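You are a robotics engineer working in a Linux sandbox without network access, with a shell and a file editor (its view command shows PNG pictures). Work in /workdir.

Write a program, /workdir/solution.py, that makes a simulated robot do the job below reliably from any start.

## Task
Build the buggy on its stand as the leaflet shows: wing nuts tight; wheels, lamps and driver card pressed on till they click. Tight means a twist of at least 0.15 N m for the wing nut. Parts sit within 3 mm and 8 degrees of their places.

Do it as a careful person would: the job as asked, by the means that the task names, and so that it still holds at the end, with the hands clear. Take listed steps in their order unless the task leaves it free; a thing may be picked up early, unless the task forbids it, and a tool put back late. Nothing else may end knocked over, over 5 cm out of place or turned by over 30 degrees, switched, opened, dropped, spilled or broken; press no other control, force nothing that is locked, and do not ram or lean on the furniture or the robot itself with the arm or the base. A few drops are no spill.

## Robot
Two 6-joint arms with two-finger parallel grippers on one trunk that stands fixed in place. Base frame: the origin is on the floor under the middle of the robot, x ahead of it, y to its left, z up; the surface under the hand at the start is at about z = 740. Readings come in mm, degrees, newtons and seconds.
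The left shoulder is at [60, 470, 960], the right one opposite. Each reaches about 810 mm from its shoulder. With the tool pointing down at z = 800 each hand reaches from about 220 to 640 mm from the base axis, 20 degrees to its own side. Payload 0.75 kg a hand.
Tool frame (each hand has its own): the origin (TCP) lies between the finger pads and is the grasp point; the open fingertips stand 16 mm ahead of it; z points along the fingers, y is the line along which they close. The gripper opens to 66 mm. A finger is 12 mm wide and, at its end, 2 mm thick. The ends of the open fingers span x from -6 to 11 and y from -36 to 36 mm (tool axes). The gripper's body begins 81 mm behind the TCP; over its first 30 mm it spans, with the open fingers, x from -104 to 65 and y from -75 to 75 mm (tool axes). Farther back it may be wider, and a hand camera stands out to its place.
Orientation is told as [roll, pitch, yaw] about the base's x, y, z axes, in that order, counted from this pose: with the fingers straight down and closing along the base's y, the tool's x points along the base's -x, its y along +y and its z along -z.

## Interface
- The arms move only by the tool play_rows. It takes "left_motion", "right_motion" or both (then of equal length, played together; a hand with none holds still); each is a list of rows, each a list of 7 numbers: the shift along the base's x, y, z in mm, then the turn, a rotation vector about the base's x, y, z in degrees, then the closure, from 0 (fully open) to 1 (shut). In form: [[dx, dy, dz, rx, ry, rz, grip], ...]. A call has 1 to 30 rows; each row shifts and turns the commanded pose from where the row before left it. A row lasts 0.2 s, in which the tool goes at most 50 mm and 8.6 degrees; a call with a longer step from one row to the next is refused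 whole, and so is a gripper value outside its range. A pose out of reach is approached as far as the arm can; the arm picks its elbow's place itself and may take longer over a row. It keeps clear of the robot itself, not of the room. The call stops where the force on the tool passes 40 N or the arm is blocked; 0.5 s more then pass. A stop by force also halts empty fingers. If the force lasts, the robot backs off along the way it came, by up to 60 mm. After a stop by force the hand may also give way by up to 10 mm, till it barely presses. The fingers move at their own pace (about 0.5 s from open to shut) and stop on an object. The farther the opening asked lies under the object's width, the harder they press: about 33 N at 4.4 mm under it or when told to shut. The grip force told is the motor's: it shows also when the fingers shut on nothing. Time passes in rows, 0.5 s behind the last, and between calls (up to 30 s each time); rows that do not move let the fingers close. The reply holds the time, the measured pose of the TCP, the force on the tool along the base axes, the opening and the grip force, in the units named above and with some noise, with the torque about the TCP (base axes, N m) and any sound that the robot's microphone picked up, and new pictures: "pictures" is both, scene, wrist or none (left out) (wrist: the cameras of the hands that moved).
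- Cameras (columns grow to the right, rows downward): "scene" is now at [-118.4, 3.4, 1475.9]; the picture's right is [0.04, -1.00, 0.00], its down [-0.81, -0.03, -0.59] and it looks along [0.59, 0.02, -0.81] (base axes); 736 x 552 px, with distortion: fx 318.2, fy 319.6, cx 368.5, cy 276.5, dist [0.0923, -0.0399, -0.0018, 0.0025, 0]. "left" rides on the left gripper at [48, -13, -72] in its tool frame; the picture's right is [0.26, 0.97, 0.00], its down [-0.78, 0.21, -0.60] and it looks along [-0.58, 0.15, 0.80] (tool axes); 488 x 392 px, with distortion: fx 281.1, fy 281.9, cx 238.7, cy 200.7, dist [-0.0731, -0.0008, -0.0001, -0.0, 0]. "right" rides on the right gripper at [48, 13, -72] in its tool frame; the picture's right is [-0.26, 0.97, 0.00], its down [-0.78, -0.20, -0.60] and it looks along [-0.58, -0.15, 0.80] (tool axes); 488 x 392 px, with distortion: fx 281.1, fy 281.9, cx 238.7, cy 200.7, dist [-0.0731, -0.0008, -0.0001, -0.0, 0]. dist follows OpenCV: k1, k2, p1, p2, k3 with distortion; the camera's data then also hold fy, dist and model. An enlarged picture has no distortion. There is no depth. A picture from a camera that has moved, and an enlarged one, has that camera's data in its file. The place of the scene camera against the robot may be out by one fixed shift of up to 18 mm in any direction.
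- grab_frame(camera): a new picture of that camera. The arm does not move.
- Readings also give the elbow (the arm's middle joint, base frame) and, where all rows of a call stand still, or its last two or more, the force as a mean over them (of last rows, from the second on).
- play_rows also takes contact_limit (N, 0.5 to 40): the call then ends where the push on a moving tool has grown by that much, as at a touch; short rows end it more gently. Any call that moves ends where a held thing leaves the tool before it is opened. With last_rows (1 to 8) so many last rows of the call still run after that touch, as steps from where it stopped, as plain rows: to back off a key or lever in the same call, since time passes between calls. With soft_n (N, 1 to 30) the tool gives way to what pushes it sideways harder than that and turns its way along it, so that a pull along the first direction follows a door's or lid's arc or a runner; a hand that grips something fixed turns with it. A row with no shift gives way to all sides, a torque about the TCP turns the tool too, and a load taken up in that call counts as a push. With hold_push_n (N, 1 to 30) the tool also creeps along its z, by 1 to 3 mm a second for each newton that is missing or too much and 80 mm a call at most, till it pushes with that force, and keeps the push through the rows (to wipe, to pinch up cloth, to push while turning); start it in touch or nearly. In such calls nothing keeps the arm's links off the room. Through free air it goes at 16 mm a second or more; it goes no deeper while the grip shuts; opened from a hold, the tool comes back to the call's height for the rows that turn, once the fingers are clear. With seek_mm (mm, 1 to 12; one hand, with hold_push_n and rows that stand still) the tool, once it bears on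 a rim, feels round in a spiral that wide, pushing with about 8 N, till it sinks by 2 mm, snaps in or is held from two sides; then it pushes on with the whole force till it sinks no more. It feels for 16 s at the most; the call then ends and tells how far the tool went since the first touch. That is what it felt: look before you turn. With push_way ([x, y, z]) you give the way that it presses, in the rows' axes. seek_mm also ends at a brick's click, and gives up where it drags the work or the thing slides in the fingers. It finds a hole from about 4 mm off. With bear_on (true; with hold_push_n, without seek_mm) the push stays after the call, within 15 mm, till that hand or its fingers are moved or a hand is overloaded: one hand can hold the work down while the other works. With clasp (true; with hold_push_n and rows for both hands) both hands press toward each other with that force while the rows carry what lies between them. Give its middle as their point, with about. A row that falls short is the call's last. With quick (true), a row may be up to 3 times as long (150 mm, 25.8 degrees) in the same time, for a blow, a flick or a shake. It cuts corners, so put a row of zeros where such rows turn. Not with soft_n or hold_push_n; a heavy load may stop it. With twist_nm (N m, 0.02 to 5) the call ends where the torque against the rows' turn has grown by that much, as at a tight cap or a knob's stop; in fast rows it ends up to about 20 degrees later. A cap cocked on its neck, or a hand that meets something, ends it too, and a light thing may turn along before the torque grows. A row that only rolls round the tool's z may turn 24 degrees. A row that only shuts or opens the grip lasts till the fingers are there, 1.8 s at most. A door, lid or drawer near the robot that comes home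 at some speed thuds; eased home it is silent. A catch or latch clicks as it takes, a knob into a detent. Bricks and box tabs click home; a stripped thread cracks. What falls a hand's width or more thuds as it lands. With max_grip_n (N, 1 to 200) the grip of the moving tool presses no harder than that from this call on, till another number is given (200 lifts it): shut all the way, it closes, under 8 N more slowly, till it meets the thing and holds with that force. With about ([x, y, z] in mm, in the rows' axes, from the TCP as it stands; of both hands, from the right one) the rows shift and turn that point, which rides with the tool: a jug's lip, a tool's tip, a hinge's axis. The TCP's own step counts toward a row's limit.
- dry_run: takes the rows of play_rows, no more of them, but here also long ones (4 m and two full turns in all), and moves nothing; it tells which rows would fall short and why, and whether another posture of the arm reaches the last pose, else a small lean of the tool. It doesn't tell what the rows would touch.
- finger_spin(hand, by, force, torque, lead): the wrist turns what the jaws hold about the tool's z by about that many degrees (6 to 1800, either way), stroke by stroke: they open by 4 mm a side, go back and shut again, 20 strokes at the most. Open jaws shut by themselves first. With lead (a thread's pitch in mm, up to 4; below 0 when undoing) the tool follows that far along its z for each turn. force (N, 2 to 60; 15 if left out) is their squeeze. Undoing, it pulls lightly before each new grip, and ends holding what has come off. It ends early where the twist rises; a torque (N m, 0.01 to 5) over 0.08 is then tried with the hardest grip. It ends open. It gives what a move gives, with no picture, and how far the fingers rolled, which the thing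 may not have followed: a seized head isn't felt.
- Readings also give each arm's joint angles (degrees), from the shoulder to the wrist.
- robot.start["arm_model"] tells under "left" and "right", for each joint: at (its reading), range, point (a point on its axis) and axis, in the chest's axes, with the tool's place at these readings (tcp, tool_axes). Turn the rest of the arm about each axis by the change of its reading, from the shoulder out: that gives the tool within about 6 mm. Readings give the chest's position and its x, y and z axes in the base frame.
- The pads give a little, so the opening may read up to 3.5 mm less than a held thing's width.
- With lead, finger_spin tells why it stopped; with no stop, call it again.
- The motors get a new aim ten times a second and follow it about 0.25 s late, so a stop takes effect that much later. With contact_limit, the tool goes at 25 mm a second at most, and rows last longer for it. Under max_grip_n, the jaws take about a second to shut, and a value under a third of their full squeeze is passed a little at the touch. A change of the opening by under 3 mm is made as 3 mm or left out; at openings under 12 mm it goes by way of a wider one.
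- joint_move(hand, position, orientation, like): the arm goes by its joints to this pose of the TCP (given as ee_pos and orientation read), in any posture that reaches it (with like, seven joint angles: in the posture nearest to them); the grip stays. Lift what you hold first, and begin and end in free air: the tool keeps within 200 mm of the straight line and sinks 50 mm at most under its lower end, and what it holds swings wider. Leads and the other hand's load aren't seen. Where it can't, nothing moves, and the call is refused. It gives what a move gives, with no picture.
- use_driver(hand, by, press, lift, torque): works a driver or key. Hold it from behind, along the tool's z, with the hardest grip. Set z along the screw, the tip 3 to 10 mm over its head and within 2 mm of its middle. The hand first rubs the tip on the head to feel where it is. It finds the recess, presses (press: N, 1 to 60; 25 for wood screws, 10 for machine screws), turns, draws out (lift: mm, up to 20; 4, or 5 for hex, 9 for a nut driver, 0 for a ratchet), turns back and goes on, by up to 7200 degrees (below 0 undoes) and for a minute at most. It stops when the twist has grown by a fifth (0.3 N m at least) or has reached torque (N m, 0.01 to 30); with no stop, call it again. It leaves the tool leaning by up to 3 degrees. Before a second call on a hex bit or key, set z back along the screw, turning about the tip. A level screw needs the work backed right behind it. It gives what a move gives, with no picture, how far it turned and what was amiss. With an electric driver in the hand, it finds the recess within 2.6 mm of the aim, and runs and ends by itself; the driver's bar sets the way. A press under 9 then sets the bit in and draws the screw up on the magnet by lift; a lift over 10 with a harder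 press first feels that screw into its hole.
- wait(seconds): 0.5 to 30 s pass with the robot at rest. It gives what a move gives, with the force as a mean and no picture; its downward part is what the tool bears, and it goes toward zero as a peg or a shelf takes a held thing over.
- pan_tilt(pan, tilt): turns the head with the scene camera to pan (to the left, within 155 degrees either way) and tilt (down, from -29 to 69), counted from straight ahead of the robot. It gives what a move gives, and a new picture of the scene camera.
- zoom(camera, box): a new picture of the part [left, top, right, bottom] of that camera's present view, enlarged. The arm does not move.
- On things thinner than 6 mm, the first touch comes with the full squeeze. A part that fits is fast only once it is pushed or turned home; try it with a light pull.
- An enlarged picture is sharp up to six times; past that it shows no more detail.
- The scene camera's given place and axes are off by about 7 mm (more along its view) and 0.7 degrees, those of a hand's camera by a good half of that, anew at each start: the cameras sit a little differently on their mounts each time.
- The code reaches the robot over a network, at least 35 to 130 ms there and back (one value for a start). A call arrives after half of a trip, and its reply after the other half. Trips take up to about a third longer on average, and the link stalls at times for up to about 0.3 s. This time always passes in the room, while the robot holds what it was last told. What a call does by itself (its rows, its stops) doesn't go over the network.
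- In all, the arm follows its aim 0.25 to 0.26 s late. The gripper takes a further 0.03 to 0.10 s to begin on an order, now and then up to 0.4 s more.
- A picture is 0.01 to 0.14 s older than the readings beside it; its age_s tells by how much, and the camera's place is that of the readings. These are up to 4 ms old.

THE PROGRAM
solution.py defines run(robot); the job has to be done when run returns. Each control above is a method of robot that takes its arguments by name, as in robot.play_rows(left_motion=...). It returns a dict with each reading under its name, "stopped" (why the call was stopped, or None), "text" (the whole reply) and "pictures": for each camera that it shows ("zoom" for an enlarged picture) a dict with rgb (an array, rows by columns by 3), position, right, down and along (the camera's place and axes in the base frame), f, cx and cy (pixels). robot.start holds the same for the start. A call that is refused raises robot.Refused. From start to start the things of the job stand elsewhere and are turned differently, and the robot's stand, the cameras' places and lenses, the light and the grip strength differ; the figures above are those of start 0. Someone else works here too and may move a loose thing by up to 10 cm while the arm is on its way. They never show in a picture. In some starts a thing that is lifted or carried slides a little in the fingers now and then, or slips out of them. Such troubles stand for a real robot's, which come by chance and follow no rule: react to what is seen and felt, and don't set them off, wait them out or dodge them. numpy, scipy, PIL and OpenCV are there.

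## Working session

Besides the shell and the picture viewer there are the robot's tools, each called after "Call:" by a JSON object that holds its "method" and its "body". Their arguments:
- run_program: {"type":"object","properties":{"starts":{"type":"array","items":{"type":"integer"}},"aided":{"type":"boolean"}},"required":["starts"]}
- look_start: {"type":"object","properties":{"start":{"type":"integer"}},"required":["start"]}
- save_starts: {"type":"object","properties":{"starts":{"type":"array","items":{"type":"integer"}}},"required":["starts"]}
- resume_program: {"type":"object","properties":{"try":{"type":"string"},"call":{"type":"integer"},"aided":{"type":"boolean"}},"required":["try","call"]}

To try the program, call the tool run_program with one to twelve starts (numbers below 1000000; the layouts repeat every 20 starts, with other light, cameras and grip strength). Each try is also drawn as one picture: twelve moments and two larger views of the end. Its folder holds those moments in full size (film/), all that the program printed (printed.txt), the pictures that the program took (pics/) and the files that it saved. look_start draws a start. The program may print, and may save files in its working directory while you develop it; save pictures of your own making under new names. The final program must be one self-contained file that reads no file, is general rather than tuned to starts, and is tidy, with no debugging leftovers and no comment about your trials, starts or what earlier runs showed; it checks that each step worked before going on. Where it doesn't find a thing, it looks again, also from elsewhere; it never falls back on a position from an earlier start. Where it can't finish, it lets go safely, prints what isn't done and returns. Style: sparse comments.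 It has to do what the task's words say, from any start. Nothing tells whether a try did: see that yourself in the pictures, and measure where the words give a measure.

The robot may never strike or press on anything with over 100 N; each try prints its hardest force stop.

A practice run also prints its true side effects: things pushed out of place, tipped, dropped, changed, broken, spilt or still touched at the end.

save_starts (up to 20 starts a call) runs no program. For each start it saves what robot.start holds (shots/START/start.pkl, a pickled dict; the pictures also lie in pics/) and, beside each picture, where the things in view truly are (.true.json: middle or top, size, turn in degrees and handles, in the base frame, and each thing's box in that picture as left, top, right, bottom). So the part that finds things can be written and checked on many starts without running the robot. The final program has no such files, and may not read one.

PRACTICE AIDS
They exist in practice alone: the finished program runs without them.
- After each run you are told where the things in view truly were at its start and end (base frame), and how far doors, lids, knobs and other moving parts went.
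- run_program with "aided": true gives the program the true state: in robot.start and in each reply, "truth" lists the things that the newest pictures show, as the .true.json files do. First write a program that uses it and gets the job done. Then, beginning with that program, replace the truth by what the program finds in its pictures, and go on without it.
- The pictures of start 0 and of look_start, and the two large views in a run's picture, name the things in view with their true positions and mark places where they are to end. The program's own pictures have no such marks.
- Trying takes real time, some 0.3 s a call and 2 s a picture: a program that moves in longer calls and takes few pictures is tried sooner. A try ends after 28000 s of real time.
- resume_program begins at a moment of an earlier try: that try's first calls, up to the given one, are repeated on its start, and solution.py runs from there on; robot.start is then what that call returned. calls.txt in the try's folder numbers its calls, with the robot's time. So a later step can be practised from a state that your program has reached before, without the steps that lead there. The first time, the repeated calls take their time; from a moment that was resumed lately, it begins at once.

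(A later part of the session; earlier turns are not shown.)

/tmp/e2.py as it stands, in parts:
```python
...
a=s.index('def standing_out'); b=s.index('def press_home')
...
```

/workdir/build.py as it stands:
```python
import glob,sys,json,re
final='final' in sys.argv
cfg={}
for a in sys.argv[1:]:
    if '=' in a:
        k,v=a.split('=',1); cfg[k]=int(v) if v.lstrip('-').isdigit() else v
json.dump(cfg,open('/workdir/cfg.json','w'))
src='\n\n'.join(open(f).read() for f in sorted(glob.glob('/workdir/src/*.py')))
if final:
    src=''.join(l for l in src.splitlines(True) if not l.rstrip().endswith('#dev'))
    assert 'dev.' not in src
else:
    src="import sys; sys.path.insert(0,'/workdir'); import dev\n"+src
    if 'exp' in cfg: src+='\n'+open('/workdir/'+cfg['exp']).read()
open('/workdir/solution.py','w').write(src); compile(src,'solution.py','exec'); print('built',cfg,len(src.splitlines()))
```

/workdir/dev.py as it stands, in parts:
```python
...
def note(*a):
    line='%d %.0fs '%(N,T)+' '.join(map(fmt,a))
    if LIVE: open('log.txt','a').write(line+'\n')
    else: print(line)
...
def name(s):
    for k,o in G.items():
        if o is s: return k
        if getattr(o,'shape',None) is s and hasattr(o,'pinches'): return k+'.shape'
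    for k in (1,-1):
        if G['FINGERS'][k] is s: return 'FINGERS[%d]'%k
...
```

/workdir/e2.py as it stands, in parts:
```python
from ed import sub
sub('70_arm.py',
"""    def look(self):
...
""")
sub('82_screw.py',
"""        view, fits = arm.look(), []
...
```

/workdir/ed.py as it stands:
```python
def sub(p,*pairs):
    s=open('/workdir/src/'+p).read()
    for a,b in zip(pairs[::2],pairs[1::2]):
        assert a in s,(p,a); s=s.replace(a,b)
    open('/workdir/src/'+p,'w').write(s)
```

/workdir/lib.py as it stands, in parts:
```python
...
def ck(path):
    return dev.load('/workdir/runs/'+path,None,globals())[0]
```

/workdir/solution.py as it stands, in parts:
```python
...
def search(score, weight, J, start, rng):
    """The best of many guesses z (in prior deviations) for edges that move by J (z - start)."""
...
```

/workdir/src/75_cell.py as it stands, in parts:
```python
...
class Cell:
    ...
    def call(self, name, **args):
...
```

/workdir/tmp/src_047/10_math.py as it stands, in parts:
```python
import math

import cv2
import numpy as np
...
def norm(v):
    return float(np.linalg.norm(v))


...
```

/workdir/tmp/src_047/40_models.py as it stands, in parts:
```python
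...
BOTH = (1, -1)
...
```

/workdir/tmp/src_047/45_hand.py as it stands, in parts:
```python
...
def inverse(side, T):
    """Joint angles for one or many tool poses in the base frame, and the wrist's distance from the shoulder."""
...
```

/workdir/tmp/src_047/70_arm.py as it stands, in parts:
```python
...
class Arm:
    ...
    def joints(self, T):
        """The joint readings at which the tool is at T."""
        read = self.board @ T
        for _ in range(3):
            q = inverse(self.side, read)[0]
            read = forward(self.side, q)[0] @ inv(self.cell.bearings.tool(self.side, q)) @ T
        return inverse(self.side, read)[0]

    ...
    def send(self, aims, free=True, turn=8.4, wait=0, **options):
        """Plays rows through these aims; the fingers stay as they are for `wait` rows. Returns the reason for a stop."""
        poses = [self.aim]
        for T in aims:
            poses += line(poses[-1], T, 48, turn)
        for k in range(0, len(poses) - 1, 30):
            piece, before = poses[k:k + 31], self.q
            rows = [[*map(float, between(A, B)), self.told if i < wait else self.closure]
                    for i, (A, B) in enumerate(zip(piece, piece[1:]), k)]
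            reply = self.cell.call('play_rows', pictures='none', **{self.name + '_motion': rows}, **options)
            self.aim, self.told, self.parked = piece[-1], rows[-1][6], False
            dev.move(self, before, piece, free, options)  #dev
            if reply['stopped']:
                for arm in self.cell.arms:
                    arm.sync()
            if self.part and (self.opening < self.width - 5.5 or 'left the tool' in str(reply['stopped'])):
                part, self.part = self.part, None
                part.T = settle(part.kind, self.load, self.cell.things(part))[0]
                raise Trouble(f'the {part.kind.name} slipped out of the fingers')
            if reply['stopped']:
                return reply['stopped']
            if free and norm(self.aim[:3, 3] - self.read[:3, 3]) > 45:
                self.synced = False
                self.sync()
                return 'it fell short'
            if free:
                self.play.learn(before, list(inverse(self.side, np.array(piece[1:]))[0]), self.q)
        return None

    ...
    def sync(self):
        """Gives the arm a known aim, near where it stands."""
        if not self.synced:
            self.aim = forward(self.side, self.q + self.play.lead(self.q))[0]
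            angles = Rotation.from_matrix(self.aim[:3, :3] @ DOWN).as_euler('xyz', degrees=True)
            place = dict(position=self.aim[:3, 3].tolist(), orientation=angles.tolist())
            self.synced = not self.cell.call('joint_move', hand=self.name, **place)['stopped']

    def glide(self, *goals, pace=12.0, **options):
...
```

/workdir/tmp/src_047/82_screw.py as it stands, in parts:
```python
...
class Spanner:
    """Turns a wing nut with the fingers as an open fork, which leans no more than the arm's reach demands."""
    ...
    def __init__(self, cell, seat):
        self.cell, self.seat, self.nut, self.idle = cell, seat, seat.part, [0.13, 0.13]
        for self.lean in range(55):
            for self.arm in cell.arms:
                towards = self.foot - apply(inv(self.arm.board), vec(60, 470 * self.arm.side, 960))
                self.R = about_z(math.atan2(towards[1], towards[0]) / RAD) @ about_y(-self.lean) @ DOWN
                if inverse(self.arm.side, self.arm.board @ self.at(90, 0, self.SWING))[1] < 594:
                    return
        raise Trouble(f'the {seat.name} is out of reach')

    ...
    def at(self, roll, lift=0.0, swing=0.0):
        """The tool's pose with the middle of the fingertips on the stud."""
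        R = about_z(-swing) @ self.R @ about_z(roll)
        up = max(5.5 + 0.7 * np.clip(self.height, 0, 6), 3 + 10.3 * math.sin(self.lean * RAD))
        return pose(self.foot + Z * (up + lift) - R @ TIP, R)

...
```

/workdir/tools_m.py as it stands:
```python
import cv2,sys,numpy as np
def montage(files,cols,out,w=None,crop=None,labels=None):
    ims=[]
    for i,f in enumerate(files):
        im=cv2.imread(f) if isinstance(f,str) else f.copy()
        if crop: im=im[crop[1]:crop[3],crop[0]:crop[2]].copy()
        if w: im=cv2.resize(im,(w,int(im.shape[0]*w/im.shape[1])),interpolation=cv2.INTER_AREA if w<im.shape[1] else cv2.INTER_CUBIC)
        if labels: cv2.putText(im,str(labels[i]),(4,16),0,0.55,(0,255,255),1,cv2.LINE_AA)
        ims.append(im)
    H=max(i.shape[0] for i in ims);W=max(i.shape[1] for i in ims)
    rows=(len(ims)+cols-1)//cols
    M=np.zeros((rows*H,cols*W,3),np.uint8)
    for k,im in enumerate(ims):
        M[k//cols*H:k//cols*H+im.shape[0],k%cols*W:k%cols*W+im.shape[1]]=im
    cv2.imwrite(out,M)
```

View /workdir/tmp/a.png

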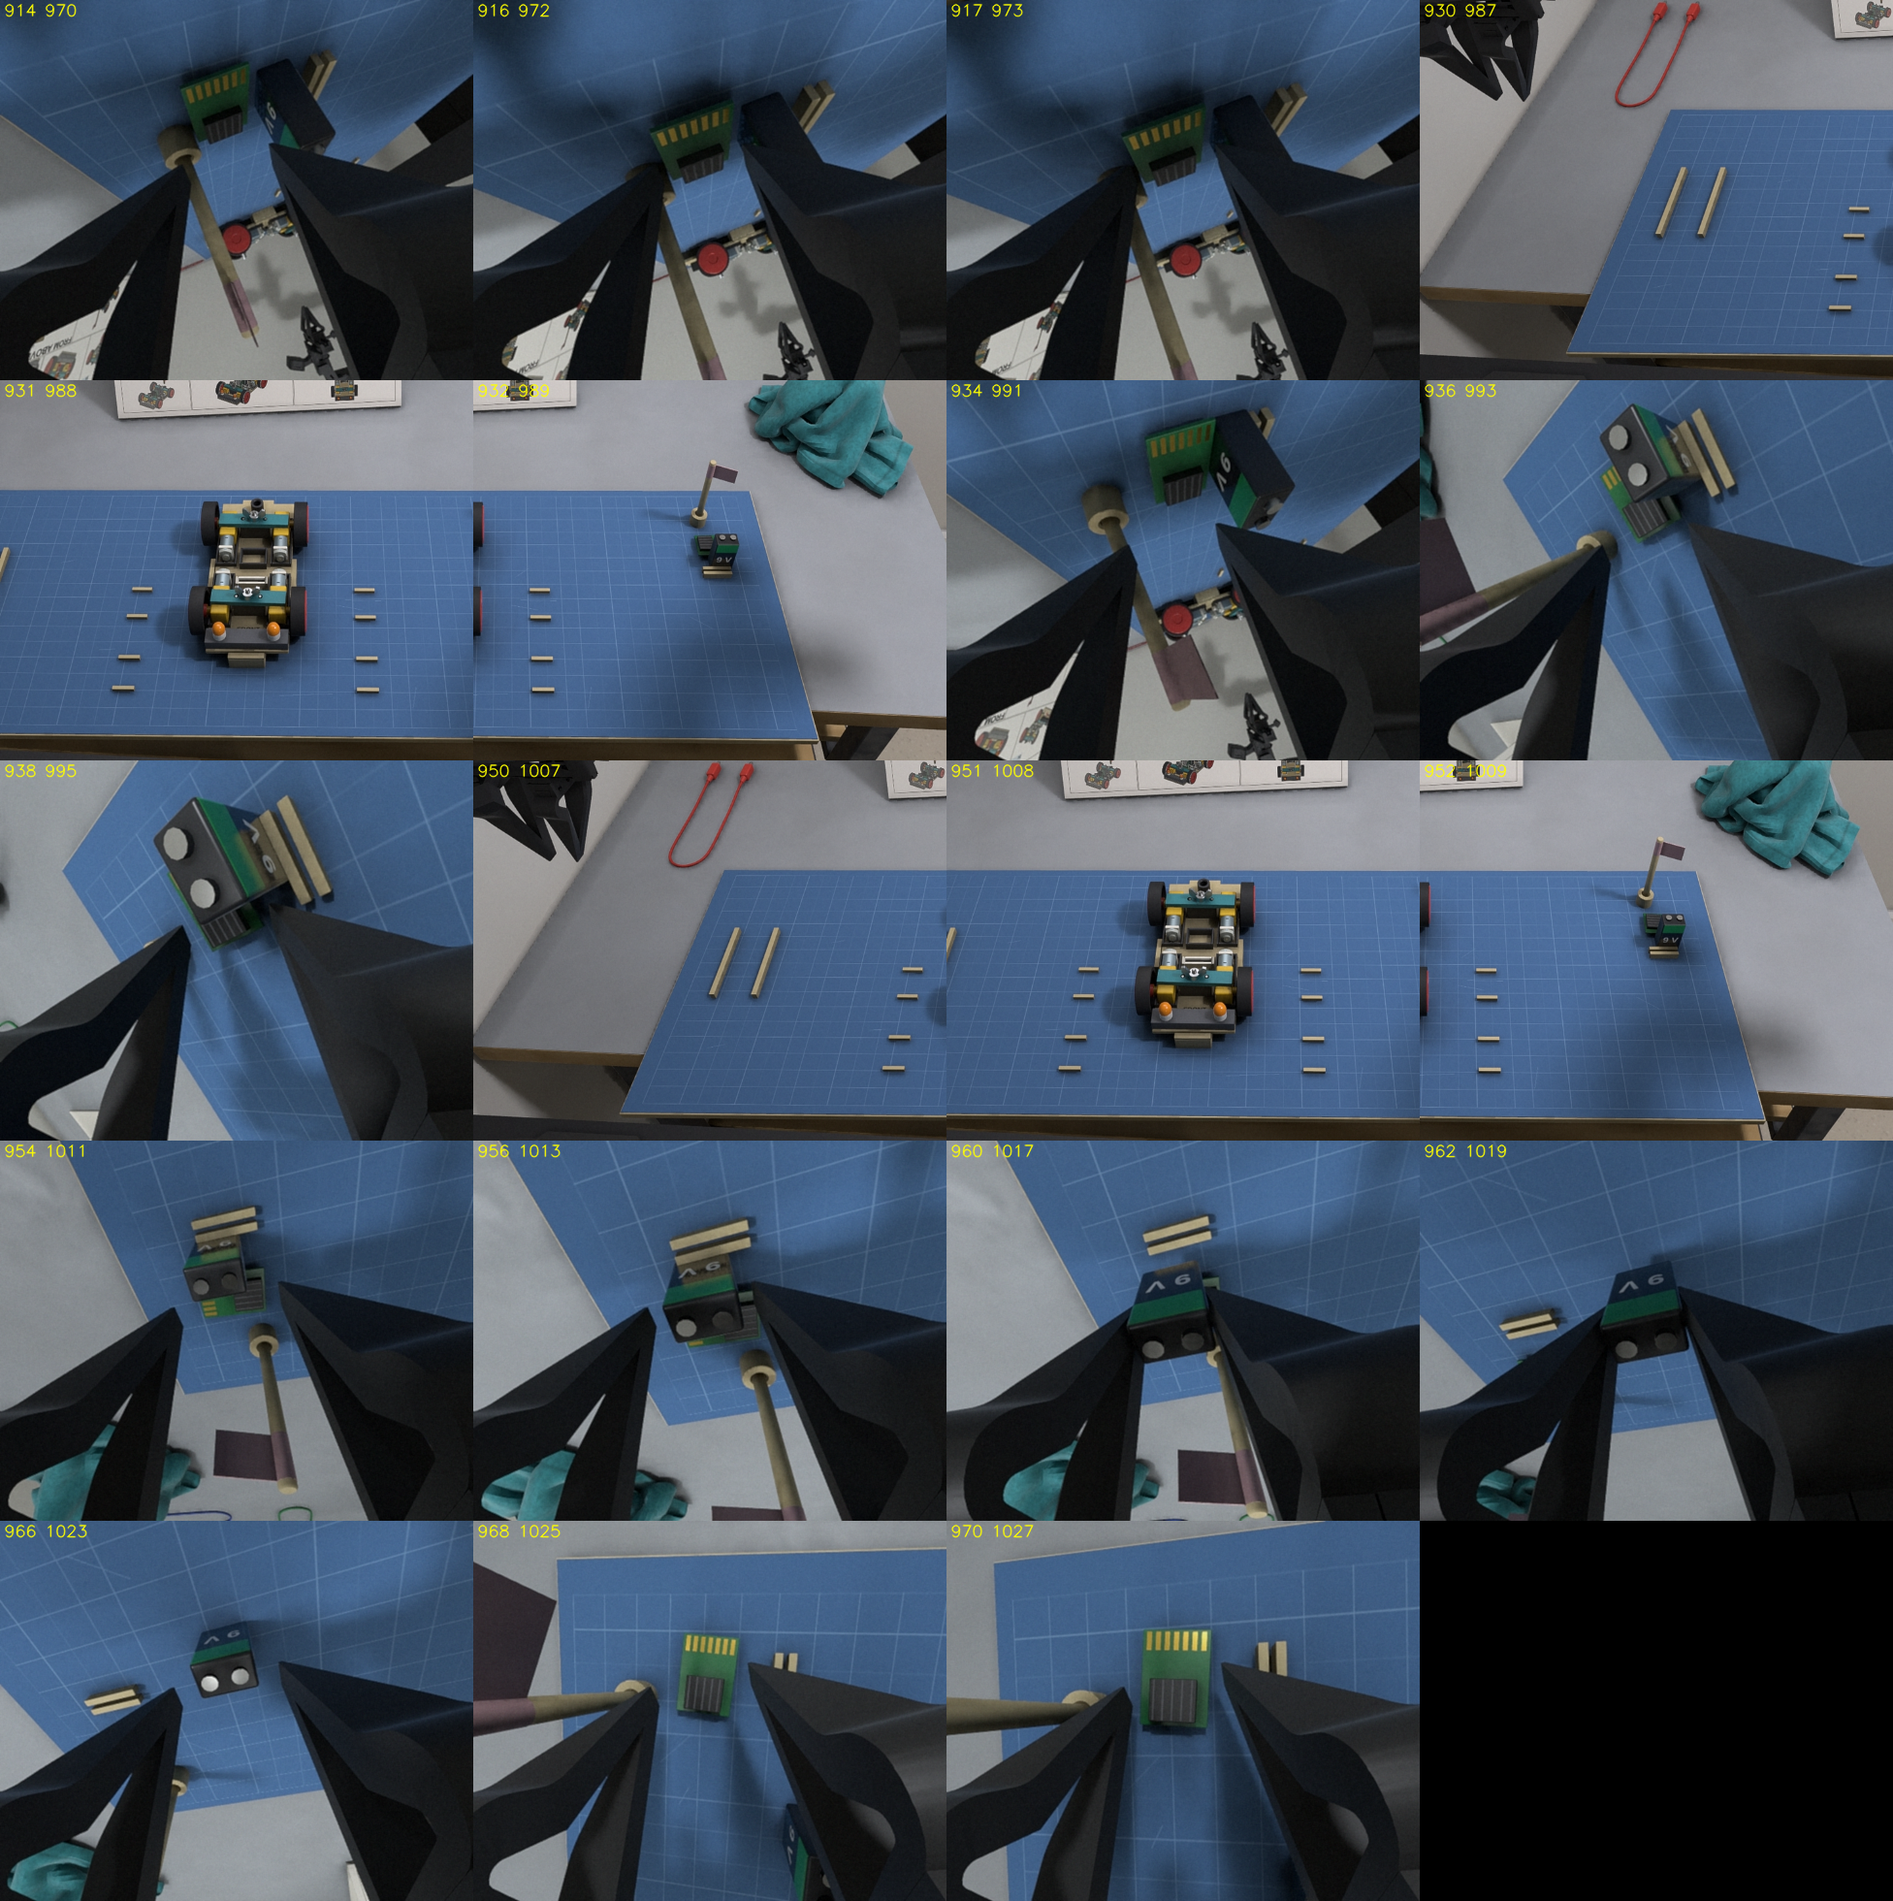

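```bash
cd /workdir; cat > e1.py <<'E'
from ed import sub
sub('70_arm.py',
"""            if free and norm(self.aim[:3, 3] - self.read[:3, 3]) > 45:
""","""            if 'out of reach' in reply['text'] or free and norm(self.aim[:3, 3] - self.read[:3, 3]) > 45:
                dev.note('SHORT', reply['text'][-300:].replace('\\n', ' '))  #dev
""",
"""            self.synced = not self.cell.call('joint_move', hand=self.name, **place)['stopped']
""","""            with suppress(Trouble):
                self.synced = not self.cell.call('joint_move', hand=self.name, **place)['stopped']
""")
sub('10_math.py',"import math\n","import math\nfrom contextlib import suppress\n")
sub('82_screw.py',
"""                if inverse(self.arm.side, self.arm.board @ self.at(90, 0, self.SWING))[1] < 594:
""","""                # An elbow that is nearly straight follows its aim badly.
                if all(self.arm.joints(self.at(roll, 15, self.SWING * s))[2] > 29 for roll in (-120, 0, 120) for s in BOTH):
""")
E
PYTHONPATH=. python e1.py; ls runs/047_start59/*.pkl runs/047_start59/ck* 2>/dev/null | head -40; grep -n "def checkpoint" -A16 dev.py
```

```text
runs/047_start59/ck_1004.pkl
runs/047_start59/ck_1004.pkl
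runs/047_start59/ck_1006.pkl
runs/047_start59/ck_1006.pkl
runs/047_start59/ck_1031.pkl
runs/047_start59/ck_1031.pkl
runs/047_start59/ck_1033.pkl
runs/047_start59/ck_1033.pkl
runs/047_start59/ck_124.pkl
runs/047_start59/ck_124.pkl
runs/047_start59/ck_126.pkl
runs/047_start59/ck_126.pkl
runs/047_start59/ck_146.pkl
runs/047_start59/ck_146.pkl
runs/047_start59/ck_148.pkl
runs/047_start59/ck_148.pkl
runs/047_start59/ck_170.pkl
runs/047_start59/ck_170.pkl
runs/047_start59/ck_172.pkl
runs/047_start59/ck_172.pkl
runs/047_start59/ck_198.pkl
runs/047_start59/ck_198.pkl
runs/047_start59/ck_200.pkl
runs/047_start59/ck_200.pkl
runs/047_start59/ck_223.pkl
runs/047_start59/ck_223.pkl
runs/047_start59/ck_225.pkl
runs/047_start59/ck_225.pkl
runs/047_start59/ck_254.pkl
runs/047_start59/ck_254.pkl
runs/047_start59/ck_256.pkl
runs/047_start59/ck_256.pkl
runs/047_start59/ck_31.pkl
runs/047_start59/ck_31.pkl
runs/047_start59/ck_426.pkl
runs/047_start59/ck_426.pkl
runs/047_start59/ck_51.pkl
runs/047_start59/ck_51.pkl
runs/047_start59/ck_526.pkl
runs/047_start59/ck_526.pkl
45:def checkpoint(cell,tag,**kw):
46-    cell.kw=kw
47-    r,cell.reply=cell.reply,None
48-    with open('ck_%d.pkl'%N,'wb') as f:
49-        p=P(f); p.robot=cell.robot; p.dump((cell,N))
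50-    cell.reply=r
51-    note('CHECKPOINT',tag,'real %.0f'%(time.time()-T0))
52-def load(path,robot,g):
53-    global G; G=g
54-    u=U(open(path,'rb')); u.robot=robot
55-    cell,n=u.load()
56-    fresh=g['make_seats']()
57-    for s,f in zip(cell.seats,fresh):
58-        for k,v in f.__dict__.items():
59-            if k not in('part','fast') or not hasattr(s,k): setattr(s,k,v)
60-    for k,v in dict(rng=np.random.default_rng(0),table=np.eye(4),clicks=0,failures=[],ghosts=[],landmark=(cell.bearings.board(),cell.bearings.board())).items():
61-        if not hasattr(cell,k): setattr(cell,k,v)
```

```bash
cd /workdir; cat src/40_models.py src/50_find.py
```

```text
# ---------------------------------------------------------------- the kit
# Lengths are in mm. The world frame is the board's: origin on the middle of the mat, x away from the robot.

BLUE, TAN, DARK, TYRE, RED = (65, 100, 150), (190, 170, 120), (58, 58, 64), (48, 46, 46), (130, 36, 42)
YELLOW, STEEL, WHITE, TEAL = (218, 172, 38), (125, 128, 133), (210, 208, 202), (64, 136, 141)
GREEN, AMBER, GREY, HOLE = (55, 120, 75), (215, 118, 30), (92, 92, 98), (18, 20, 24)
GOLD, PINK, TABLE, GRIPPER = (225, 185, 70), (130, 100, 112), (122, 122, 124), (40, 40, 43)
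MAT, GRID, TABLE_Z, MAT_HEIGHT = vec(170, 420), 20, -9.0, 749.0
MAST_HOLDER = vec(116.2, -341, 0)
BOTH = (1, -1)


def walls(x, y, hx, hy, wx, wy, h, colour):
    return [box(x - hx, x + hx, y - hy, y - hy + wy, 0, h, colour), box(x - hx, x + hx, y + hy - wy, y + hy, 0, h, colour),
            box(x - hx, x - hx + wx, y - hy + wy, y + hy - wy, 0, h, colour),
            box(x + hx - wx, x + hx, y - hy + wy, y + hy - wy, 0, h, colour)]


def block(x, y, hx, hy, z0, z1, colour, **kw):
    return box(x - hx, x + hx, y - hy, y + hy, z0, z1, colour, **kw)


def rounded(x0, x1, hy, z0, z1, c, colour):
    def ring(i, z):
        a, b, y, k = x0 + i, x1 - i, hy - i, c - 0.586 * i
        return [(a + k, -y, z), (b - k, -y, z), (b, k - y, z), (b, y - k, z), (b - k, y, z), (a + k, y, z), (a, y - k, z),
                (a, k - y, z)]
    solid = Solid([ring(c, z0), ring(0, z0 + c), ring(0, z1 - c), ring(c, z1)], colour)
    solid.smooth[:] = True
    return solid


def make_board():
    solids = [block(0, 0, *MAT, -0.3, 0, BLUE), block(0, 0, *MAT, TABLE_Z, -0.3, TAN, trust=0.1),
              rod(MAST_HOLDER, 10, 0, 15.7, TAN)]
    for s in BOTH:
        solids += [block(20.3 + s * 109.2, 0, 3.6, 20, 0, 20, TAN), block(20.3, s * 49.3, 20, 2.9, 0, 20, TAN),
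                   block(35.6 + s * 3.5, -351.2, 2, 17, 0, 7.7, TAN), block(18.3, 341.3 + s * 25.1, 48.3, 3, 0, 8, TAN)]
        solids += [block(x + s * 16, y, 1.7, 11, 0, 5, TAN, trust=0.2) for x in (-102, -12) for y in (134.2, -134.2)]
    return Shape(solids, [[(x, -400, 0), (x, 400, 0)] for x in range(-160, 161, GRID)] +
                 [[(-160, y, 0), (160, y, 0)] for y in range(-400, 401, GRID)])


def make_chassis():
    solids = [block(0, 0, 105.2, 46, -4, 0, TAN), rod((91.9, 0), 8, 0, 15, DARK), rod((91.9, 0), 4.4, 15, 15.02, HOLE)]
    solids += walls(-18.15, 0, 4.8, 18.8, 3.3, 2, 7.7, (250, 248, 240)) + walls(15.1, 0, 11.85, 16.3, 2.5, 2.5, 9.85, DARK)
    for a in BOTH:
        solids += [block(a * 55.5, 0, 5.8, 17.9, 0, 21.5, DARK), rod((a * 55.5, 0), 2.5, 21.5, 39, STEEL, sides=12, trust=0.5),
                   rod((-94.7, a * 30), 2.45, 0, 18.5, (110, 110, 110), sides=12, trust=0.5)]
        for b in BOTH:
            solids += walls(a * 41.85, b * 33.2, 34.95, 12.65, 2.6, 2.6, 5.6, DARK)
            solids.append(rod((a * 55.5, b * 13.55), 2, 21.5, 28, STEEL, sides=12, trust=0.2))
    return Shape(solids, spikes=[(a * 55.5, 0, 36.5, 2.5) for a in BOTH] + [(-94.7, a * 30, 16, 2.5) for a in BOTH])


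BOARD, CHASSIS = make_board(), make_chassis()
TABLE_TOP = Shape([box(-220, 500, -700, 680, -40, TABLE_Z, TABLE, trust=0)])
ON_STAND = pose((20.3, 0, 21))


def turns(axis, step, span=360):
    return [rot(axis * a) for a in np.arange(0, span, step)]


class Kind:
    """A type of part.

    rests: the ways it lies on a flat, of which the first `steady` are fit to set it down in.
    pinches: (point, closing axis, width, how far the fingertips pass the point).
    twins: turns that leave it the same.
    keys: the points that have to line up with its seat.
    """

    def __init__(self, name, solids, rests, steady, pinches, twins=(np.eye(3),), axis=None, keys=((0, 0, 0),), **looks):
        self.name, self.steady, self.pinches, self.axis = name, steady, pinches, axis
        self.shape = Shape(solids, **looks)
        self.twins, self.keys = np.array([pose(R=R) for R in twins]), vec(*keys)
        self.outline = skin(box(*np.c_[self.shape.lo, self.shape.hi].ravel(), DARK), 6)
        self.rests = [pose(-(R @ solids[0].centre) * (1, 1, 0) - Z * (self.shape.points @ R[2]).min(), R) for R in rests]

    def turn(self, A, B):
        """The least angle between two poses of such a part."""
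        trace = np.einsum('ij,nji->n', A[:3, :3].T @ B[:3, :3], self.twins[:, :3, :3]).max()
        return math.degrees(math.acos(np.clip((trace - 1) / 2, -1, 1)))


def make_motor():
    t = np.linspace(-1, 1, 5) * math.asin(0.77)
    can = [(10 * s * math.sin(a), 10 * s * math.cos(a)) for s in BOTH for a in t]
    solids = [rounded(-10.9, 26, 9.35, -11.2, 11.2, 1.2, YELLOW), box(42.7, 46.1, -8.3, 8.3, -10.2, 10.2, WHITE, trust=0.4),
              prism(can, 26, 45, (138, 152, 162), 'x', curved=True, trust=0.4),
              prism(can, 45, 50.2, (150, 154, 156), 'x', curved=True, trust=0.4),
              rod((0, 0), 4.5, 50.2, 52.4, (150, 154, 156), 'x', sides=12, trust=0.3),
              rod((0, 0), 4.2, 9.35, 14.5, (180, 135, 20), 'y', sides=16),
              lathe((0, 0), [(2.7, 14.5), (2.7, 22), (2, 23.2)], (195, 190, 190), 'y', sides=12)]
    pinches = [((x, 0, z), Y, 18.7, 0) for x, h in ((13, 2), (20, 2), (21, 5.5), (-6, 6.5)) for z in (-h, h)]
    pinches += [((35.5, 0, 0), Y, 15.4, 1), ((18, 0, 0), Z, 22.4, 2), ((22, 3, 0), Z, 22.4, 0), ((35.5, 0, 0), Z, 20, 2)]
    return Kind('motor', solids, [np.eye(3), rot(X * 180), rot(X * 90), rot(Y * -90), rot(X * -55), rot(X * -125)], 3, pinches,
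                keys=[(-10, 0, 0), (46, 0, 0)])


def make_plank(name, hx, hy, hz, holes, colour):
    solids = [block(0, 0, hx, hy, -hz, hz, colour)] + [rod((0, y), r, -hz - 0.02, hz + 0.02, HOLE, sides=16) for y, r in holes]
    pinches = [((0, y, 0), X, 2 * hx, 1.5) for y in (0, 8, -8, 20, -20, 32, -32)] + [((0, 0, 0), Z, 2 * hz, 1.5)]
    pinches += [((0, y, 0), unit(vec(hx, 0, z)), 2 * math.hypot(hx, hz), 2.5) for y in (0, hy - 7, 7 - hy) for z in (-hz, hz)]
    return Kind(name, solids, [np.eye(3), rot(Y * 90), rot(Y * 34)], 2, pinches,
                [np.eye(3), rot(X * 180), rot(Y * 180), rot(Z * 180)], keys=[(0, y, 0) for y, _ in holes[-2:]])


def make_nut():
    wing = [(5, 1.2), (7, 1.2), (14, 7.2), (14, 15), (10.2, 16), (4.2, 7.2)]
    solids = [rod((0, 0), 5.8, 0, 7.2, STEEL, sides=16), rod((0, 0), 2.8, -0.02, 7.22, STEEL, sides=16)]
    solids += [prism([(s * x, z) for x, z in wing], -1.2, 1.2, STEEL, 'y') for s in BOTH]
    rests = [np.eye(3), rot(X * 90), rot(X * 113), rot(Y * 130.6)]
    pinches = [((0, 0, 10.5), X, 28, 0.7), ((0, 0, 4.5), Y, 11.2, 0.5)]
    return Kind('wing nut', solids, rests, 2, pinches, turns(Z, 180), shiny=True, spikes=[(s * 12, 0, 14, 1.5) for s in BOTH])


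def make_wheel():
    solids = [rod((0, 0), 6.8, -8.9, 8.8, RED, 'y', sides=16), rod((0, 0), 22.4, 5.5, 8.9, RED, 'y', sides=32),
              rod((0, 0), 3.2, -8.92, -8.8, (60, 18, 20), 'y', sides=12, trust=0.5)]
    for k in range(12):
        t = (k + np.linspace(0, 1, 4)) * 30 * RAD
        arc = np.c_[np.cos(t), np.sin(t)]
        solids.append(prism(np.r_[arc * 26.05, arc[[3, 0]] * 22.3], -7.8, 7.8, TYRE, 'y', curved=True))
    return Kind('wheel', solids, [rot(X * -90), np.eye(3), rot(X * 87)], 1, [((0, 0, 0), X, 52, 4)], turns(Y, 15), axis=Y)


def make_lamp():
    solids = [rod((0, 0), 6.9, 0, 8.85, (198, 196, 192)),
              lathe((0, 0), [(6.85, 8.85), (6.5, 12), (5.55, 15), (3.6, 17), (1, 17.8)], AMBER, sides=16)]
    pinches = [((0, 0, 7.5), Y, 14, 1.5), ((0, 0, 8.9), Z, 17.8, 2.5)]
    return Kind('lamp', solids, [np.eye(3), rot(Y * 90)], 2, pinches, turns(Z, 15), axis=Z)


def make_card():
    solids = [block(0, 0, 0.8, 15, 0, 42.2, GREEN), block(0, 0, 6, 10, 22, 39.9, (66, 66, 72))]
    solids += [block(0, k * 4.08, 0.83, 1.3, 0.9, 9.1, GOLD, trust=0.5) for k in range(-3, 4)]
    pinches = [((0, 0, 31), X, 12, 1.5)] + [((0, 0, z), Y, 30, past) for z in (31, 24) for past in (0.7, 2, 3.6)]
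    return Kind('driver card', solids, [rot(Y * 90), rot(Y * 103), rot(X * 90)], 1, pinches, turns(Z, 180),
                keys=[(0, 15, 0), (0, -15, 0)], shiny=True, spikes=[(0, s * 14, 41.3, 0.8) for s in BOTH])


def make_battery():
    solids = [rounded(-8.65, 8.65, 13.1, 0, 44.3, 0.65, (30, 36, 48)), block(0, 0, 8.68, 12.4, 30.8, 43.6, (30, 115, 70))]
    solids += [rod((0, s * 6.5), 3.4, 44.3, 47.7, (130, 128, 126), sides=12) for s in BOTH]
    pinches = [((0, 0, z), axis, width, 1) for z in (24, 36) for axis, width in ((X, 17.4), (Y, 26.2))]
    return Kind('battery', solids, [np.eye(3), rot(Y * 90), rot(X * 90)], 3, pinches, turns(Z, 180),
                keys=[(0, 13, 0), (0, -13, 0)], shiny=True)


def make_mast():
    solids = [rod((0, 0), 4, 0, 104.5, (135, 122, 92), sides=16), rod((0, 0), 4.05, 82, 102, PINK, sides=16, trust=0.4),
              box(4, 30, -0.5, 0.5, 82, 102, PINK)]
    pinches = [((0, 0, z), R @ X, 8, 3) for z in (36, 66) for R in turns(Z, 15, 180)]
    pinches += [((0, 0, z), X, 8, past) for z in (50, 66) for past in (1.5, 0.3, -1)]
    spikes = [(0, 0, z, 4) for z in range(4, 104, 4)] + [(x, 0, z, 0.5) for x in (12, 21, 30) for z in (82, 92, 102)]
    return Kind('flag mast', solids, [rot(X * 90), rot(X * -90), np.eye(3)], 2, pinches, spikes=spikes)


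MOTOR, NUT, WHEEL, LAMP = make_motor(), make_nut(), make_wheel(), make_lamp()
CARD, BATTERY, MAST = make_card(), make_battery(), make_mast()
BAR = make_plank('clamp bar', 8, 42, 3, [(0, 3), (13.55, 2.65), (-13.55, 2.65)], TEAL)
BUMPER = make_plank('bumper', 9, 46, 6, [(30, 3.15), (-30, 3.15)], GREY)


class Seat:
    """Where a part belongs on the chassis: it enters along `way` and goes in by `travel`.

    room: its sideways play. ledge: how deep it may still be caught. drop: how far it may be left to fall.
    """

    def __init__(self, name, kind, at, travel, R=None, way=-Z, click=False, drop=0.0, room=0.5, ledge=0.0):
        self.name, self.kind, self.T, self.travel, self.way, self.click = name, kind, pose(at, R), travel, way, click
        self.drop, self.room, self.ledge = drop, room, ledge
        self.part, self.fast = None, False


def make_seats():
    """The seats in the leaflet's order."""
    ends, sides = {1: 'rear', -1: 'front'}, {1: 'left', -1: 'right'}
    corners = [(a, b, f'{ends[a]} {sides[b]}') for a in BOTH for b in BOTH]
    seats = [Seat(f'{name} motor', MOTOR, (a * 62.6, b * 33.2, 11.2), 5.6, np.diag([-a, b, -a * b]), room=1.2) for a, b, name in corners]
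    seats += [Seat(f'{ends[a]} clamp bar', BAR, (a * 55.5, 0, 25.4), 16.6) for a in BOTH]
    seats += [Seat(f'{ends[a]} wing nut', NUT, (a * 55.5, 0, 28.4), 10.6, drop=6) for a in BOTH]
    seats += [Seat(f'{name} wheel', WHEEL, (a * 62.6, b * 56.8, 11.2), 8.5, np.diag([b, b, 1]), -b * Y, True)
              for a, b, name in corners]
    seats.append(Seat('bumper', BUMPER, (-94.7, 0, 6), 18.5, drop=8))
    seats += [Seat(f'{sides[b]} lamp', LAMP, (-94.7, b * 30, 12), 6.5, click=True) for b in BOTH]
    return seats + [Seat('driver card', CARD, (-18.15, 0, 0), 7.7, click=True, ledge=1.7),
                    Seat('battery', BATTERY, (15.1, 0, 0), 9.85), Seat('flag mast', MAST, (91.9, 0, 0), 15)]
# ---------------------------------------------------------------- finding things

def tones(rgb):
    return np.log(np.asarray(rgb, np.float32) + np.float32(BLACK)) @ TONE.T.astype(np.float32)


def mosaic(pics):
    """One view from enlarged pictures that the same camera took without moving."""
    f = max(p['f'] for p in pics)
    spans = [(f / p['f'], vec(p['cx'], p['cy']), vec(*p['rgb'].shape[1::-1])) for p in pics]
    centre = np.max([c * k for k, c, _ in spans], 0)
    size = tuple(int(n) for n in centre + np.max([(wh - c) * k for k, c, wh in spans], 0))
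    rgb, valid = np.zeros(size[::-1] + (3,), np.uint8), np.zeros(size[::-1], np.uint8)
    for p, (k, c, _) in zip(pics, spans):
        A = np.c_[np.eye(2) * k, centre - c * k]
        here = cv2.warpAffine(np.ones(p['rgb'].shape[:2], np.uint8), A, size, flags=cv2.INTER_NEAREST) > 0
        rgb[here] = cv2.warpAffine(np.ascontiguousarray(p['rgb']), A, size, borderMode=cv2.BORDER_REPLICATE)[here]
        valid[here] = 1
    view = View(dict(pics[0], rgb=rgb, f=f, cx=centre[0], cy=centre[1]))
    view.valid = valid
    return view


def mat_pose(view):
    """The board's pose in the frame of the view, from the largest blue patch; None if there is no such patch."""
    tone = tones(view.smooth)
    blue = (tone[..., 1] < -0.2) & (np.abs(tone[..., 2]) < 0.25 * -tone[..., 1])
    blue = cv2.morphologyEx(blue.astype(np.uint8), cv2.MORPH_OPEN, np.ones((3, 3), np.uint8))
    outlines = cv2.findContours(blue, cv2.RETR_EXTERNAL, cv2.CHAIN_APPROX_SIMPLE)[0]
    if not outlines:
        return None
    P = view.on_level(max(outlines, key=cv2.contourArea)[:, 0].astype(float), MAT_HEIGHT)
    centre, size, yaw = cv2.minAreaRect(P[:, :2].astype(np.float32))
    if np.abs(np.sort(size) / (2 * MAT) - 1).max() > 0.15:
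        return None
    return pose((*centre, MAT_HEIGHT), rot(Z * ((yaw + (90 if size[0] > size[1] else 0) + 90) % 180 - 90)))


def heights(things, xy, sign=1):
    """The level of the things' top (or, with sign -1, underside) at these places."""
    eye = vec(*xy.mean(0), sign * 1e6)
    rays = np.c_[xy, np.zeros(len(xy))] - eye
    rays /= np.linalg.norm(rays, axis=1)[:, None]
    return eye[2] + rays[:, 2] * cast(things, eye, rays)[0]


def lying(kind, rest, at, yaw):
    return pose(at, about_z(yaw)) @ kind.rests[rest]


def settle(kind, T, things):
    """The pose in which a part let go near T comes to lie on the things, and whether it lies on one level."""
    centre = apply(T, kind.shape.solids[0].centre)
    rest = max(kind.rests, key=lambda R: R[2, :3] @ T[2, :3])
    up = T[:3, :3] @ rest[2, :3]
    T = motion(np.r_[0, 0, 0, unit(np.cross(up, Z)) * angle(up, Z)], centre) @ T
    T = shifted(T, -Z * apply(T, kind.shape.points)[:, 2].min())
    if kind is MAST and T[2, 2] > 0.9:
        return T, True
    t = np.arange(-kind.shape.radius, kind.shape.radius, 1.5)
    xy = np.stack(np.meshgrid(t, t), -1).reshape(-1, 2) + apply(T, kind.shape.centre)[:2]
    under = heights([(kind.shape, T)], xy, -1)
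    inner = cv2.erode((under < 1e3).reshape(len(t), -1).astype(np.uint8), np.ones((3, 3), np.uint8)).ravel() > 0
    xy, inner, under = xy[under < 1e3], inner[under < 1e3], under[under < 1e3]
    floor = np.maximum(heights([t for t in things if t[0] not in (MAST.shape, *FINGERS.values())], xy), TABLE_Z)
    rise, arms, low = floor - under, xy - centre[:2], floor[inner & (under < 1.5)]
    # What its very rim overlaps is taken to stand beside it.
    if len(low) and np.ptp(low) < 0.5 and rise[inner].max() < low.max() + 0.1:
        return shifted(T, Z * low.max()), True
    best = linprog([1, 0, 0], -np.c_[np.ones(len(xy)), arms], -rise, bounds=[(None, None), (-0.3, 0.3), (-0.3, 0.3)]).x
    return motion(np.r_[0, 0, best[0], best[2] / RAD, -best[1] / RAD, 0], centre * (1, 1, 0)) @ T, False


def leeway(kind, level, shift, turn):
    """How a part at rest may differ from its pose."""
    tip = 2.0 if kind in (NUT, CARD, MAST) else 0.15
    return spread((shift, shift, 0.1), (tip, tip, turn)) if level else spread((shift, shift, 1.0), (2.5, 2.5, turn))


class Part:
    """A part of the kit, and how sure it is that it lies at T."""
    SURE = 0.62

    def __init__(self, kind, T, sure):
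        self.kind, self.T, self.sure, self.seat = kind, T, sure, None

    @property
    def centre(self):
        return apply(self.T, self.kind.shape.centre)


class Finder:
    """Tells parts in a view by their colours, against the things that are already known."""

    def __init__(self, view, known, near, radius):
        self.view, self.known, self.maps = view, list(known), {}
        scale = view.f / norm(view.T[:3, 3] - near)
        self.step = step = max(1, int(scale / 0.62))
        self.scale = scale / step
        self.tone = tones(view.smooth[::step, ::step])
        self.uv = np.stack(np.meshgrid(np.arange(0, view.w, step), np.arange(0, view.h, step)), -1).astype(float)
        size = self.tone.shape[:2]
        self.rays = view.rays(self.uv.reshape(-1, 2))
        self.depth, colour, who = cast(self.known, view.T[:3, 3], self.rays)
        colour[who < 0] = TABLE
        expect = tones(colour).reshape(*size, 3)
        seen = (view.valid[::step, ::step] > 0) & (who >= 0).reshape(size)
        self.floor = view.on_level(self.uv.reshape(-1, 2), 0).reshape(*size, 3)
        self.field = (self.rays[:, 2] < -0.2).reshape(size) & (np.linalg.norm(self.floor[..., :2] - near[:2], axis=-1) < radius)
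        flats = [seen & (np.abs(colour - c).sum(1) < 1).reshape(size) for c in (BLUE, TABLE)]
        off, rim = self.tone - expect, (np.abs(self.floor[..., :2]) < MAT + 45).all(-1)
        casts = [np.median(off[m & rim], 0) for m in flats if (m & rim).sum() > 200] or [np.zeros(3)]
        self.tone -= casts[-1]
        expect[flats[0]] += casts[0] - casts[-1]
        off = self.tone - expect
        plain = ((flats[0] | flats[1]) & (np.abs(off) < (0.4, 0.1, 0.07)).all(-1)).astype(np.float32)
        self.tone[..., 0] -= cv2.blur(off[..., 0] * plain, (61, 61)) / (cv2.blur(plain, (61, 61)) + 0.02)
        self.usual = np.zeros(size, np.float32)
        for shift in ((0, 0), (1, 0), (-1, 0), (0, 1), (0, -1)):
            off = self.tone - np.roll(expect, shift, (0, 1))
            shade = np.clip(-off[..., 0], 0, None)
            width = np.where(flats[0] | flats[1], 1.0, 2.0)
            misfit = (off[..., 1] ** 2 / (0.07 + 0.1 * shade) ** 2 + off[..., 2] ** 2 / 0.05 ** 2) / width ** 2
            light = 12 / width ** 2 * np.exp(-0.5 * (off[..., 0] / 0.07 / width) ** 2) + 0.4 * np.exp(-(shade / 0.8) ** 2) * (shade > 0)
            self.usual = np.maximum(self.usual, light * np.exp(-0.5 * misfit))
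        self.usual[~seen] = 1.0

    def likeness(self, colour):
        """For each pixel, the chance that it shows this colour and not what is known to be there."""
        key = tuple(colour)
        if key not in self.maps:
            want = tones(colour * 0.85)
            width = vec(0.38, 0.1, 0.06) + vec(0, 0.2, 0.14) * norm(want[1:])
            self.maps[key] = np.exp((self.tone - want) ** 2 @ (-0.5 / width ** 2).astype(np.float32))
        return self.maps[key] / (self.maps[key] + self.usual + 0.04)

    def stencil(self, kind, T):
        """Points on the seen side of a part, with their colours, and points just outside its outline."""
        eye, centre, r = self.view.T[:3, 3], apply(T, kind.shape.centre), kind.shape.radius + 5
        ahead = unit(centre - eye)
        u = unit(np.cross(ahead, self.view.T[:3, 0]))
        gap = max(1.2, r / 22)
        t = np.arange(-r, r, gap)
        plane = (centre + t[:, None, None] * u + t[:, None] * np.cross(ahead, u)).reshape(-1, 3)
        rays = (plane - eye) / np.linalg.norm(plane - eye, axis=1)[:, None]
        dist, colour, who = cast([(kind.shape, T)], eye, rays, shade=0)
        away = cv2.distanceTransform((who < 0).reshape(len(t), -1).astype(np.uint8), cv2.DIST_L2, 3).ravel() * gap
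        inner, outer = np.nonzero((who == 0) & (colour.max(1) > 30))[0], np.nonzero((away > 2) & (away < 2.3 + 1.3 * gap))[0]
        inner, outer = [i[np.linspace(0, len(i) - 1, min(n, len(i))).astype(int)] for i, n in ((inner, 80), (outer, 50))]
        return eye + rays[inner] * dist[inner, None], colour[inner], plane[outer]

    def layers(self, kind):
        colours = np.unique([s.colour for s in kind.shape.solids if s.colour.max() > 30], axis=0)
        stack = np.array([self.likeness(c) for c in colours])
        blend = np.minimum(1, stack.sum(0))
        return colours, np.concatenate([0.88 * stack + 0.12 * blend, [1 - blend]])

    def match(self, layers, inner, colour, outer):
        """How well stencils, given as points in the world, lie on the picture: 1 at best."""
        colours, stack = layers
        which = np.r_[np.abs(colour[:, None] - colours).sum(2).argmin(1), np.full(outer.shape[-2], len(colours))]
        uv = np.rint(self.view.project(np.concatenate([inner, outer], -2))[0] / self.step).astype(int)
        value = stack[which, np.clip(uv[..., 1], 0, stack.shape[1] - 1), np.clip(uv[..., 0], 0, stack.shape[2] - 1)]
        members = which[:, None] == np.arange(len(stack))
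        counts = members.sum(0)
        means = value @ members / np.maximum(counts, 1)
        return np.exp(np.log(0.05 + means[..., :-1]) @ counts[:-1] / max(len(colour), 1)) * (0.25 + 0.75 * means[..., -1] ** 2)

    def spots(self, kind, layers, count):
        """Pixels where the body of such a part may be."""
        x, y = apply(inv(dict(self.known)[TABLE_TOP]), self.floor).transpose(2, 0, 1)[:2]
        reach = (x > -MAT[0] - 55) & (x < MAT[0] + np.where(abs(y) > 270, 130, 35)) & (abs(y) < MAT[1] + 200)
        reach = self.field & (reach | (np.abs(self.floor[..., :2]) < MAT + 20).all(-1))
        r = int(kind.shape.radius * self.scale)
        colours, stack = layers
        share = (self.stencil(kind, kind.rests[-1])[1][:, None] == colours).all(2).mean(0)
        tint = np.exp(sum(w * np.log(cv2.blur(layer, (r | 1,) * 2) + 0.01) for w, layer in zip(share, stack)))
        tint = cv2.GaussianBlur((tint * cv2.blur(stack[-1], (4 * r | 1,) * 2) ** 3).astype(np.float32), (0, 0), r / 4) * reach
        size = np.sort(kind.shape.his[0] - kind.shape.los[0])[1] * self.scale
        body, found = cv2.blur(1 - stack[-1], (int(0.6 * size) | 1,) * 2), []
        body[(self.uv / self.step % max(1, round(size / 7))).any(-1)] = 0
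        for _ in range(count + 7):
            away = np.linalg.norm(self.uv - self.uv.reshape(-1, 2)[tint.argmax()], axis=-1) / self.step
            here = (away < r + 2) & (body > 0.3) & reach
            found.append(self.uv[here][np.argsort(-body[here])[:150]])
            tint[away < r + 2] = 0
        return np.concatenate(found)

    def guesses(self, kind, layers, uv):
        """The likeliest poses for a part of this kind, best first."""
        found, eye = [], self.view.T[:3, 3]
        for rest, R in enumerate(kind.rests):
            height = apply(R, kind.shape.solids[0].centre)[2]
            floor = np.maximum(heights(self.known[:1], self.view.on_level(uv, height)[:, :2]), TABLE_Z).clip(max=0)
            at = self.view.on_level(uv, height + floor) - Z * height
            if kind is MAST and R[2, 2] > 0.9:
                at = MAST_HOLDER[None]
            bearing = np.arctan2(at[:, 1] - eye[1], at[:, 0] - eye[0])
            middle = np.argsort(bearing)[len(at) // 2]
            spins = Rotation.from_rotvec(np.outer(bearing[middle] - bearing, Z)).as_matrix()
            upright = [S for S in kind.twins if R[2, :3] @ S[:3, :3] @ R[2, :3] > 0.99]
            for yaw in np.arange(0, 360 / len(upright), 15 if kind.shape.radius < 40 else 7.5):
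                inner, colour, outer = self.stencil(kind, lying(kind, rest, at[middle], yaw))
                value = self.match(layers, (inner - at[middle]) @ spins + at[:, None], colour,
                                   (outer - at[middle]) @ spins + at[:, None])
                if kind in (BAR, BUMPER) and rest == 2:
                    # Only the board's edge can prop a plank up.
                    value *= abs((np.abs(at[:, :2]) - MAT).max(1) - 6) < 8
                for _ in range(5):
                    i = value.argmax()
                    found.append((value[i], rest, at[i], yaw + (bearing[i] - bearing[middle]) / RAD))
                    value[np.linalg.norm(at - at[i], axis=1) < 14] = 0
        found.sort(key=lambda g: -g[0])
        return [(v, lying(kind, rest, at, yaw)) for v, rest, at, yaw in found if v > max(0.15, 0.4 * found[0][0])]

    def judge(self, kind, layers, T):
        """How sure it is that a part lies near T, and the pose that fits best."""
        eye = self.view.T[:3, 3]
        steps = np.linspace(-1, 1, 17)
        for size in (0.3, 0.3, 0.12):
            S, level = settle(kind, T, self.known)
            old, new = apply(T, kind.shape.centre), apply(S, kind.shape.centre)
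            centre = old + (old - eye) * (new[2] - old[2]) / (old[2] - eye[2])
            T = shifted(S, centre - new)
            inner, colour, outer = self.stencil(kind, T)
            best, reach = np.zeros(3), size * (kind.shape.radius + 5)
            for way in [vec(*a[:2] * reach, 0) for a in T[:3, :3].T if abs(a[2]) < 0.8] + [Z * 10]:
                moves = best + np.outer(steps, way)
                spins = Rotation.from_rotvec(np.outer(-moves[:, 2] * RAD, Z)).as_matrix()
                at = centre + moves[:, None] * (1, 1, 0)
                value = self.match(layers, (inner - centre) @ spins + at, colour, (outer - centre) @ spins + at)
                best = moves[(value - 0.01 * steps ** 2).argmax()]
            T = motion(vec(*best[:2], 0, 0, 0, best[2]), centre) @ T
        T, level = settle(kind, T, self.known)
        fit = track(self.view, [(kind.shape, T)], self.known, apply(T, kind.shape.centre), leeway(kind, level, 1.5, 5), 120)
        T = fit.M @ T
        return math.sqrt(self.match(layers, *self.stencil(kind, T)) * (0.2 + 0.8 * fit.quality)), T

    def take(self, kind, T):
        """Counts a found part among the known things."""
        self.known.append((kind.shape, T))
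        covered = cast([(kind.shape, T)], self.view.T[:3, 3], self.rays)[2].reshape(self.usual.shape) == 0
        self.usual[cv2.dilate(covered.astype(np.uint8), np.ones((3, 3), np.uint8)) > 0] = 8

    def find(self, kind, count, but=(), least=0.45):
        """Up to `count` parts of this kind, the surest first, but none at the points given."""
        layers = self.layers(kind)
        uv = self.spots(kind, layers, count + len(but))
        guesses = self.guesses(kind, layers, uv) if len(uv) else []
        judged, apart = [], max(14.0, 0.7 * kind.shape.radius)
        taken = list(but) + [apply(T, shape.centre) for shape, T in self.known if shape is kind.shape]
        while guesses and len(judged) < count + 3:
            spot = apply(guesses[0][1], kind.shape.centre)
            here = [norm(apply(T, kind.shape.centre) - spot) < apart for _, T in guesses]
            rivals = []
            for (value, T), same in zip(guesses, here):
                if same and value > 0.65 * guesses[0][0] and len(rivals) < 6 and all(kind.turn(T, U) > 20 for U in rivals):
                    rivals.append(T)
            judged.append(max((self.judge(kind, layers, T) for T in rivals), key=lambda j: j[0]))
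            guesses = [g for g, same in zip(guesses, here) if not same]
        found = []
        self.last = getattr(self, 'last', [])  #dev
        for sure, T in sorted(judged, key=lambda j: -j[0]):
            centre = apply(T, kind.shape.centre)
            if len(found) < count and sure > least and all(norm(centre - p) > 0.8 * apart for p in taken):
                self.take(kind, T)
                found.append(Part(kind, T, sure))
                taken.append(centre)
                self.last.append((kind.name, sure))  #dev
            elif sure > 0.42: self.last.append(('_', sure))  #dev
        return found
```

```bash
cd /workdir; cat > t95.py <<'E'
from lib import *
import glob
for d in sorted(glob.glob('/workdir/runs/04[5-7]_*')):
    run=d.split('/')[-1]; L=open(d+'/log.txt').read().splitlines()
    old=[l.split()[-1] for l in L if ' spanner ' in l]
    new=[]
    for l in L:
        if 'CHECKPOINT in' in l and 'wing nut' in l:
            cell=ck(run+'/ck_%s.pkl'%l.split()[0])
            seat=[s for s in cell.seats if s.name in l][0]
            s=Spanner(cell,seat); new.append((s.arm.name[0],s.lean))
    print(run,old,new)
E
./r t95.py
```

```text
045_start50 ['10', '10', '10', '10', '10', '9', '10'] [('l', 16), ('r', 13), ('r', 13), ('r', 13), ('r', 14), ('r', 13), ('r', 14)]
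045_start52 ['4', '0'] [('l', 5), ('l', 0)]
045_start54 ['6', '0'] [('l', 7), ('l', 0)]
045_start63 [] []
046_start55 ['8', '0'] [('l', 9), ('l', 0)]
046_start56 ['0', '0'] [('l', 0), ('l', 0)]
046_start70 ['9', '0'] [('l', 10), ('l', 0)]
046_start83 ['10', '0'] [('l', 11), ('l', 0)]
047_start47 ['0', '0'] [('l', 0), ('l', 0)]
047_start57 ['4', '0'] [('l', 5), ('l', 0)]
047_start59 ['12', '13', '0'] [('l', 14), ('l', 14), ('l', 0)]
047_start98 ['0', '0'] [('l', 0), ('l', 0)]
```

```bash
cd /workdir; python build.py final; cp -r src tmp/src_048; python - <<'E'
import ast,re
src=open('/workdir/solution.py').read()
tree=ast.parse(src)
names=set(re.findall(r'[A-Za-z_]\w*',src))
import collections
c=collections.Counter(re.findall(r'[A-Za-z_]\w*',src))
print([k for k,v in c.items() if v==1 and (('def '+k) in src or re.search(r'\b'+k+r'\b[^\n]*=',src) and k.isupper())])
# unused locals
for f in ast.walk(tree):
    if isinstance(f,ast.FunctionDef):
        st={n.id for n in ast.walk(f) if isinstance(n,ast.Name) and isinstance(n.ctx,ast.Store)}|{a.arg for a in f.args.args}
        ld={n.id for n in ast.walk(f) if isinstance(n,ast.Name) and isinstance(n.ctx,ast.Load)}
        u=st-ld-{'_','self'}
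        if u: print(f.name,u)
attrs=collections.Counter(); 
for n in ast.walk(tree):
    if isinstance(n,ast.Attribute): attrs[(n.attr,type(n.ctx).__name__)]+=1
print('attrs never read',[a for (a,k) in attrs if k=='Store' and (a,'Load') not in attrs])
print(max(map(len,src.splitlines())))
E
```

```text
built {} 2690
['thing', 'ray', 'INTER_CUBIC', 'INTER_LINEAR', 'let', 'do', 'lay', 'run', 'join']
attrs never read ['rgb', 'weight', 'score', 'offset', 'source', 'span', 'owner', 'edge', 'depth']
137
```

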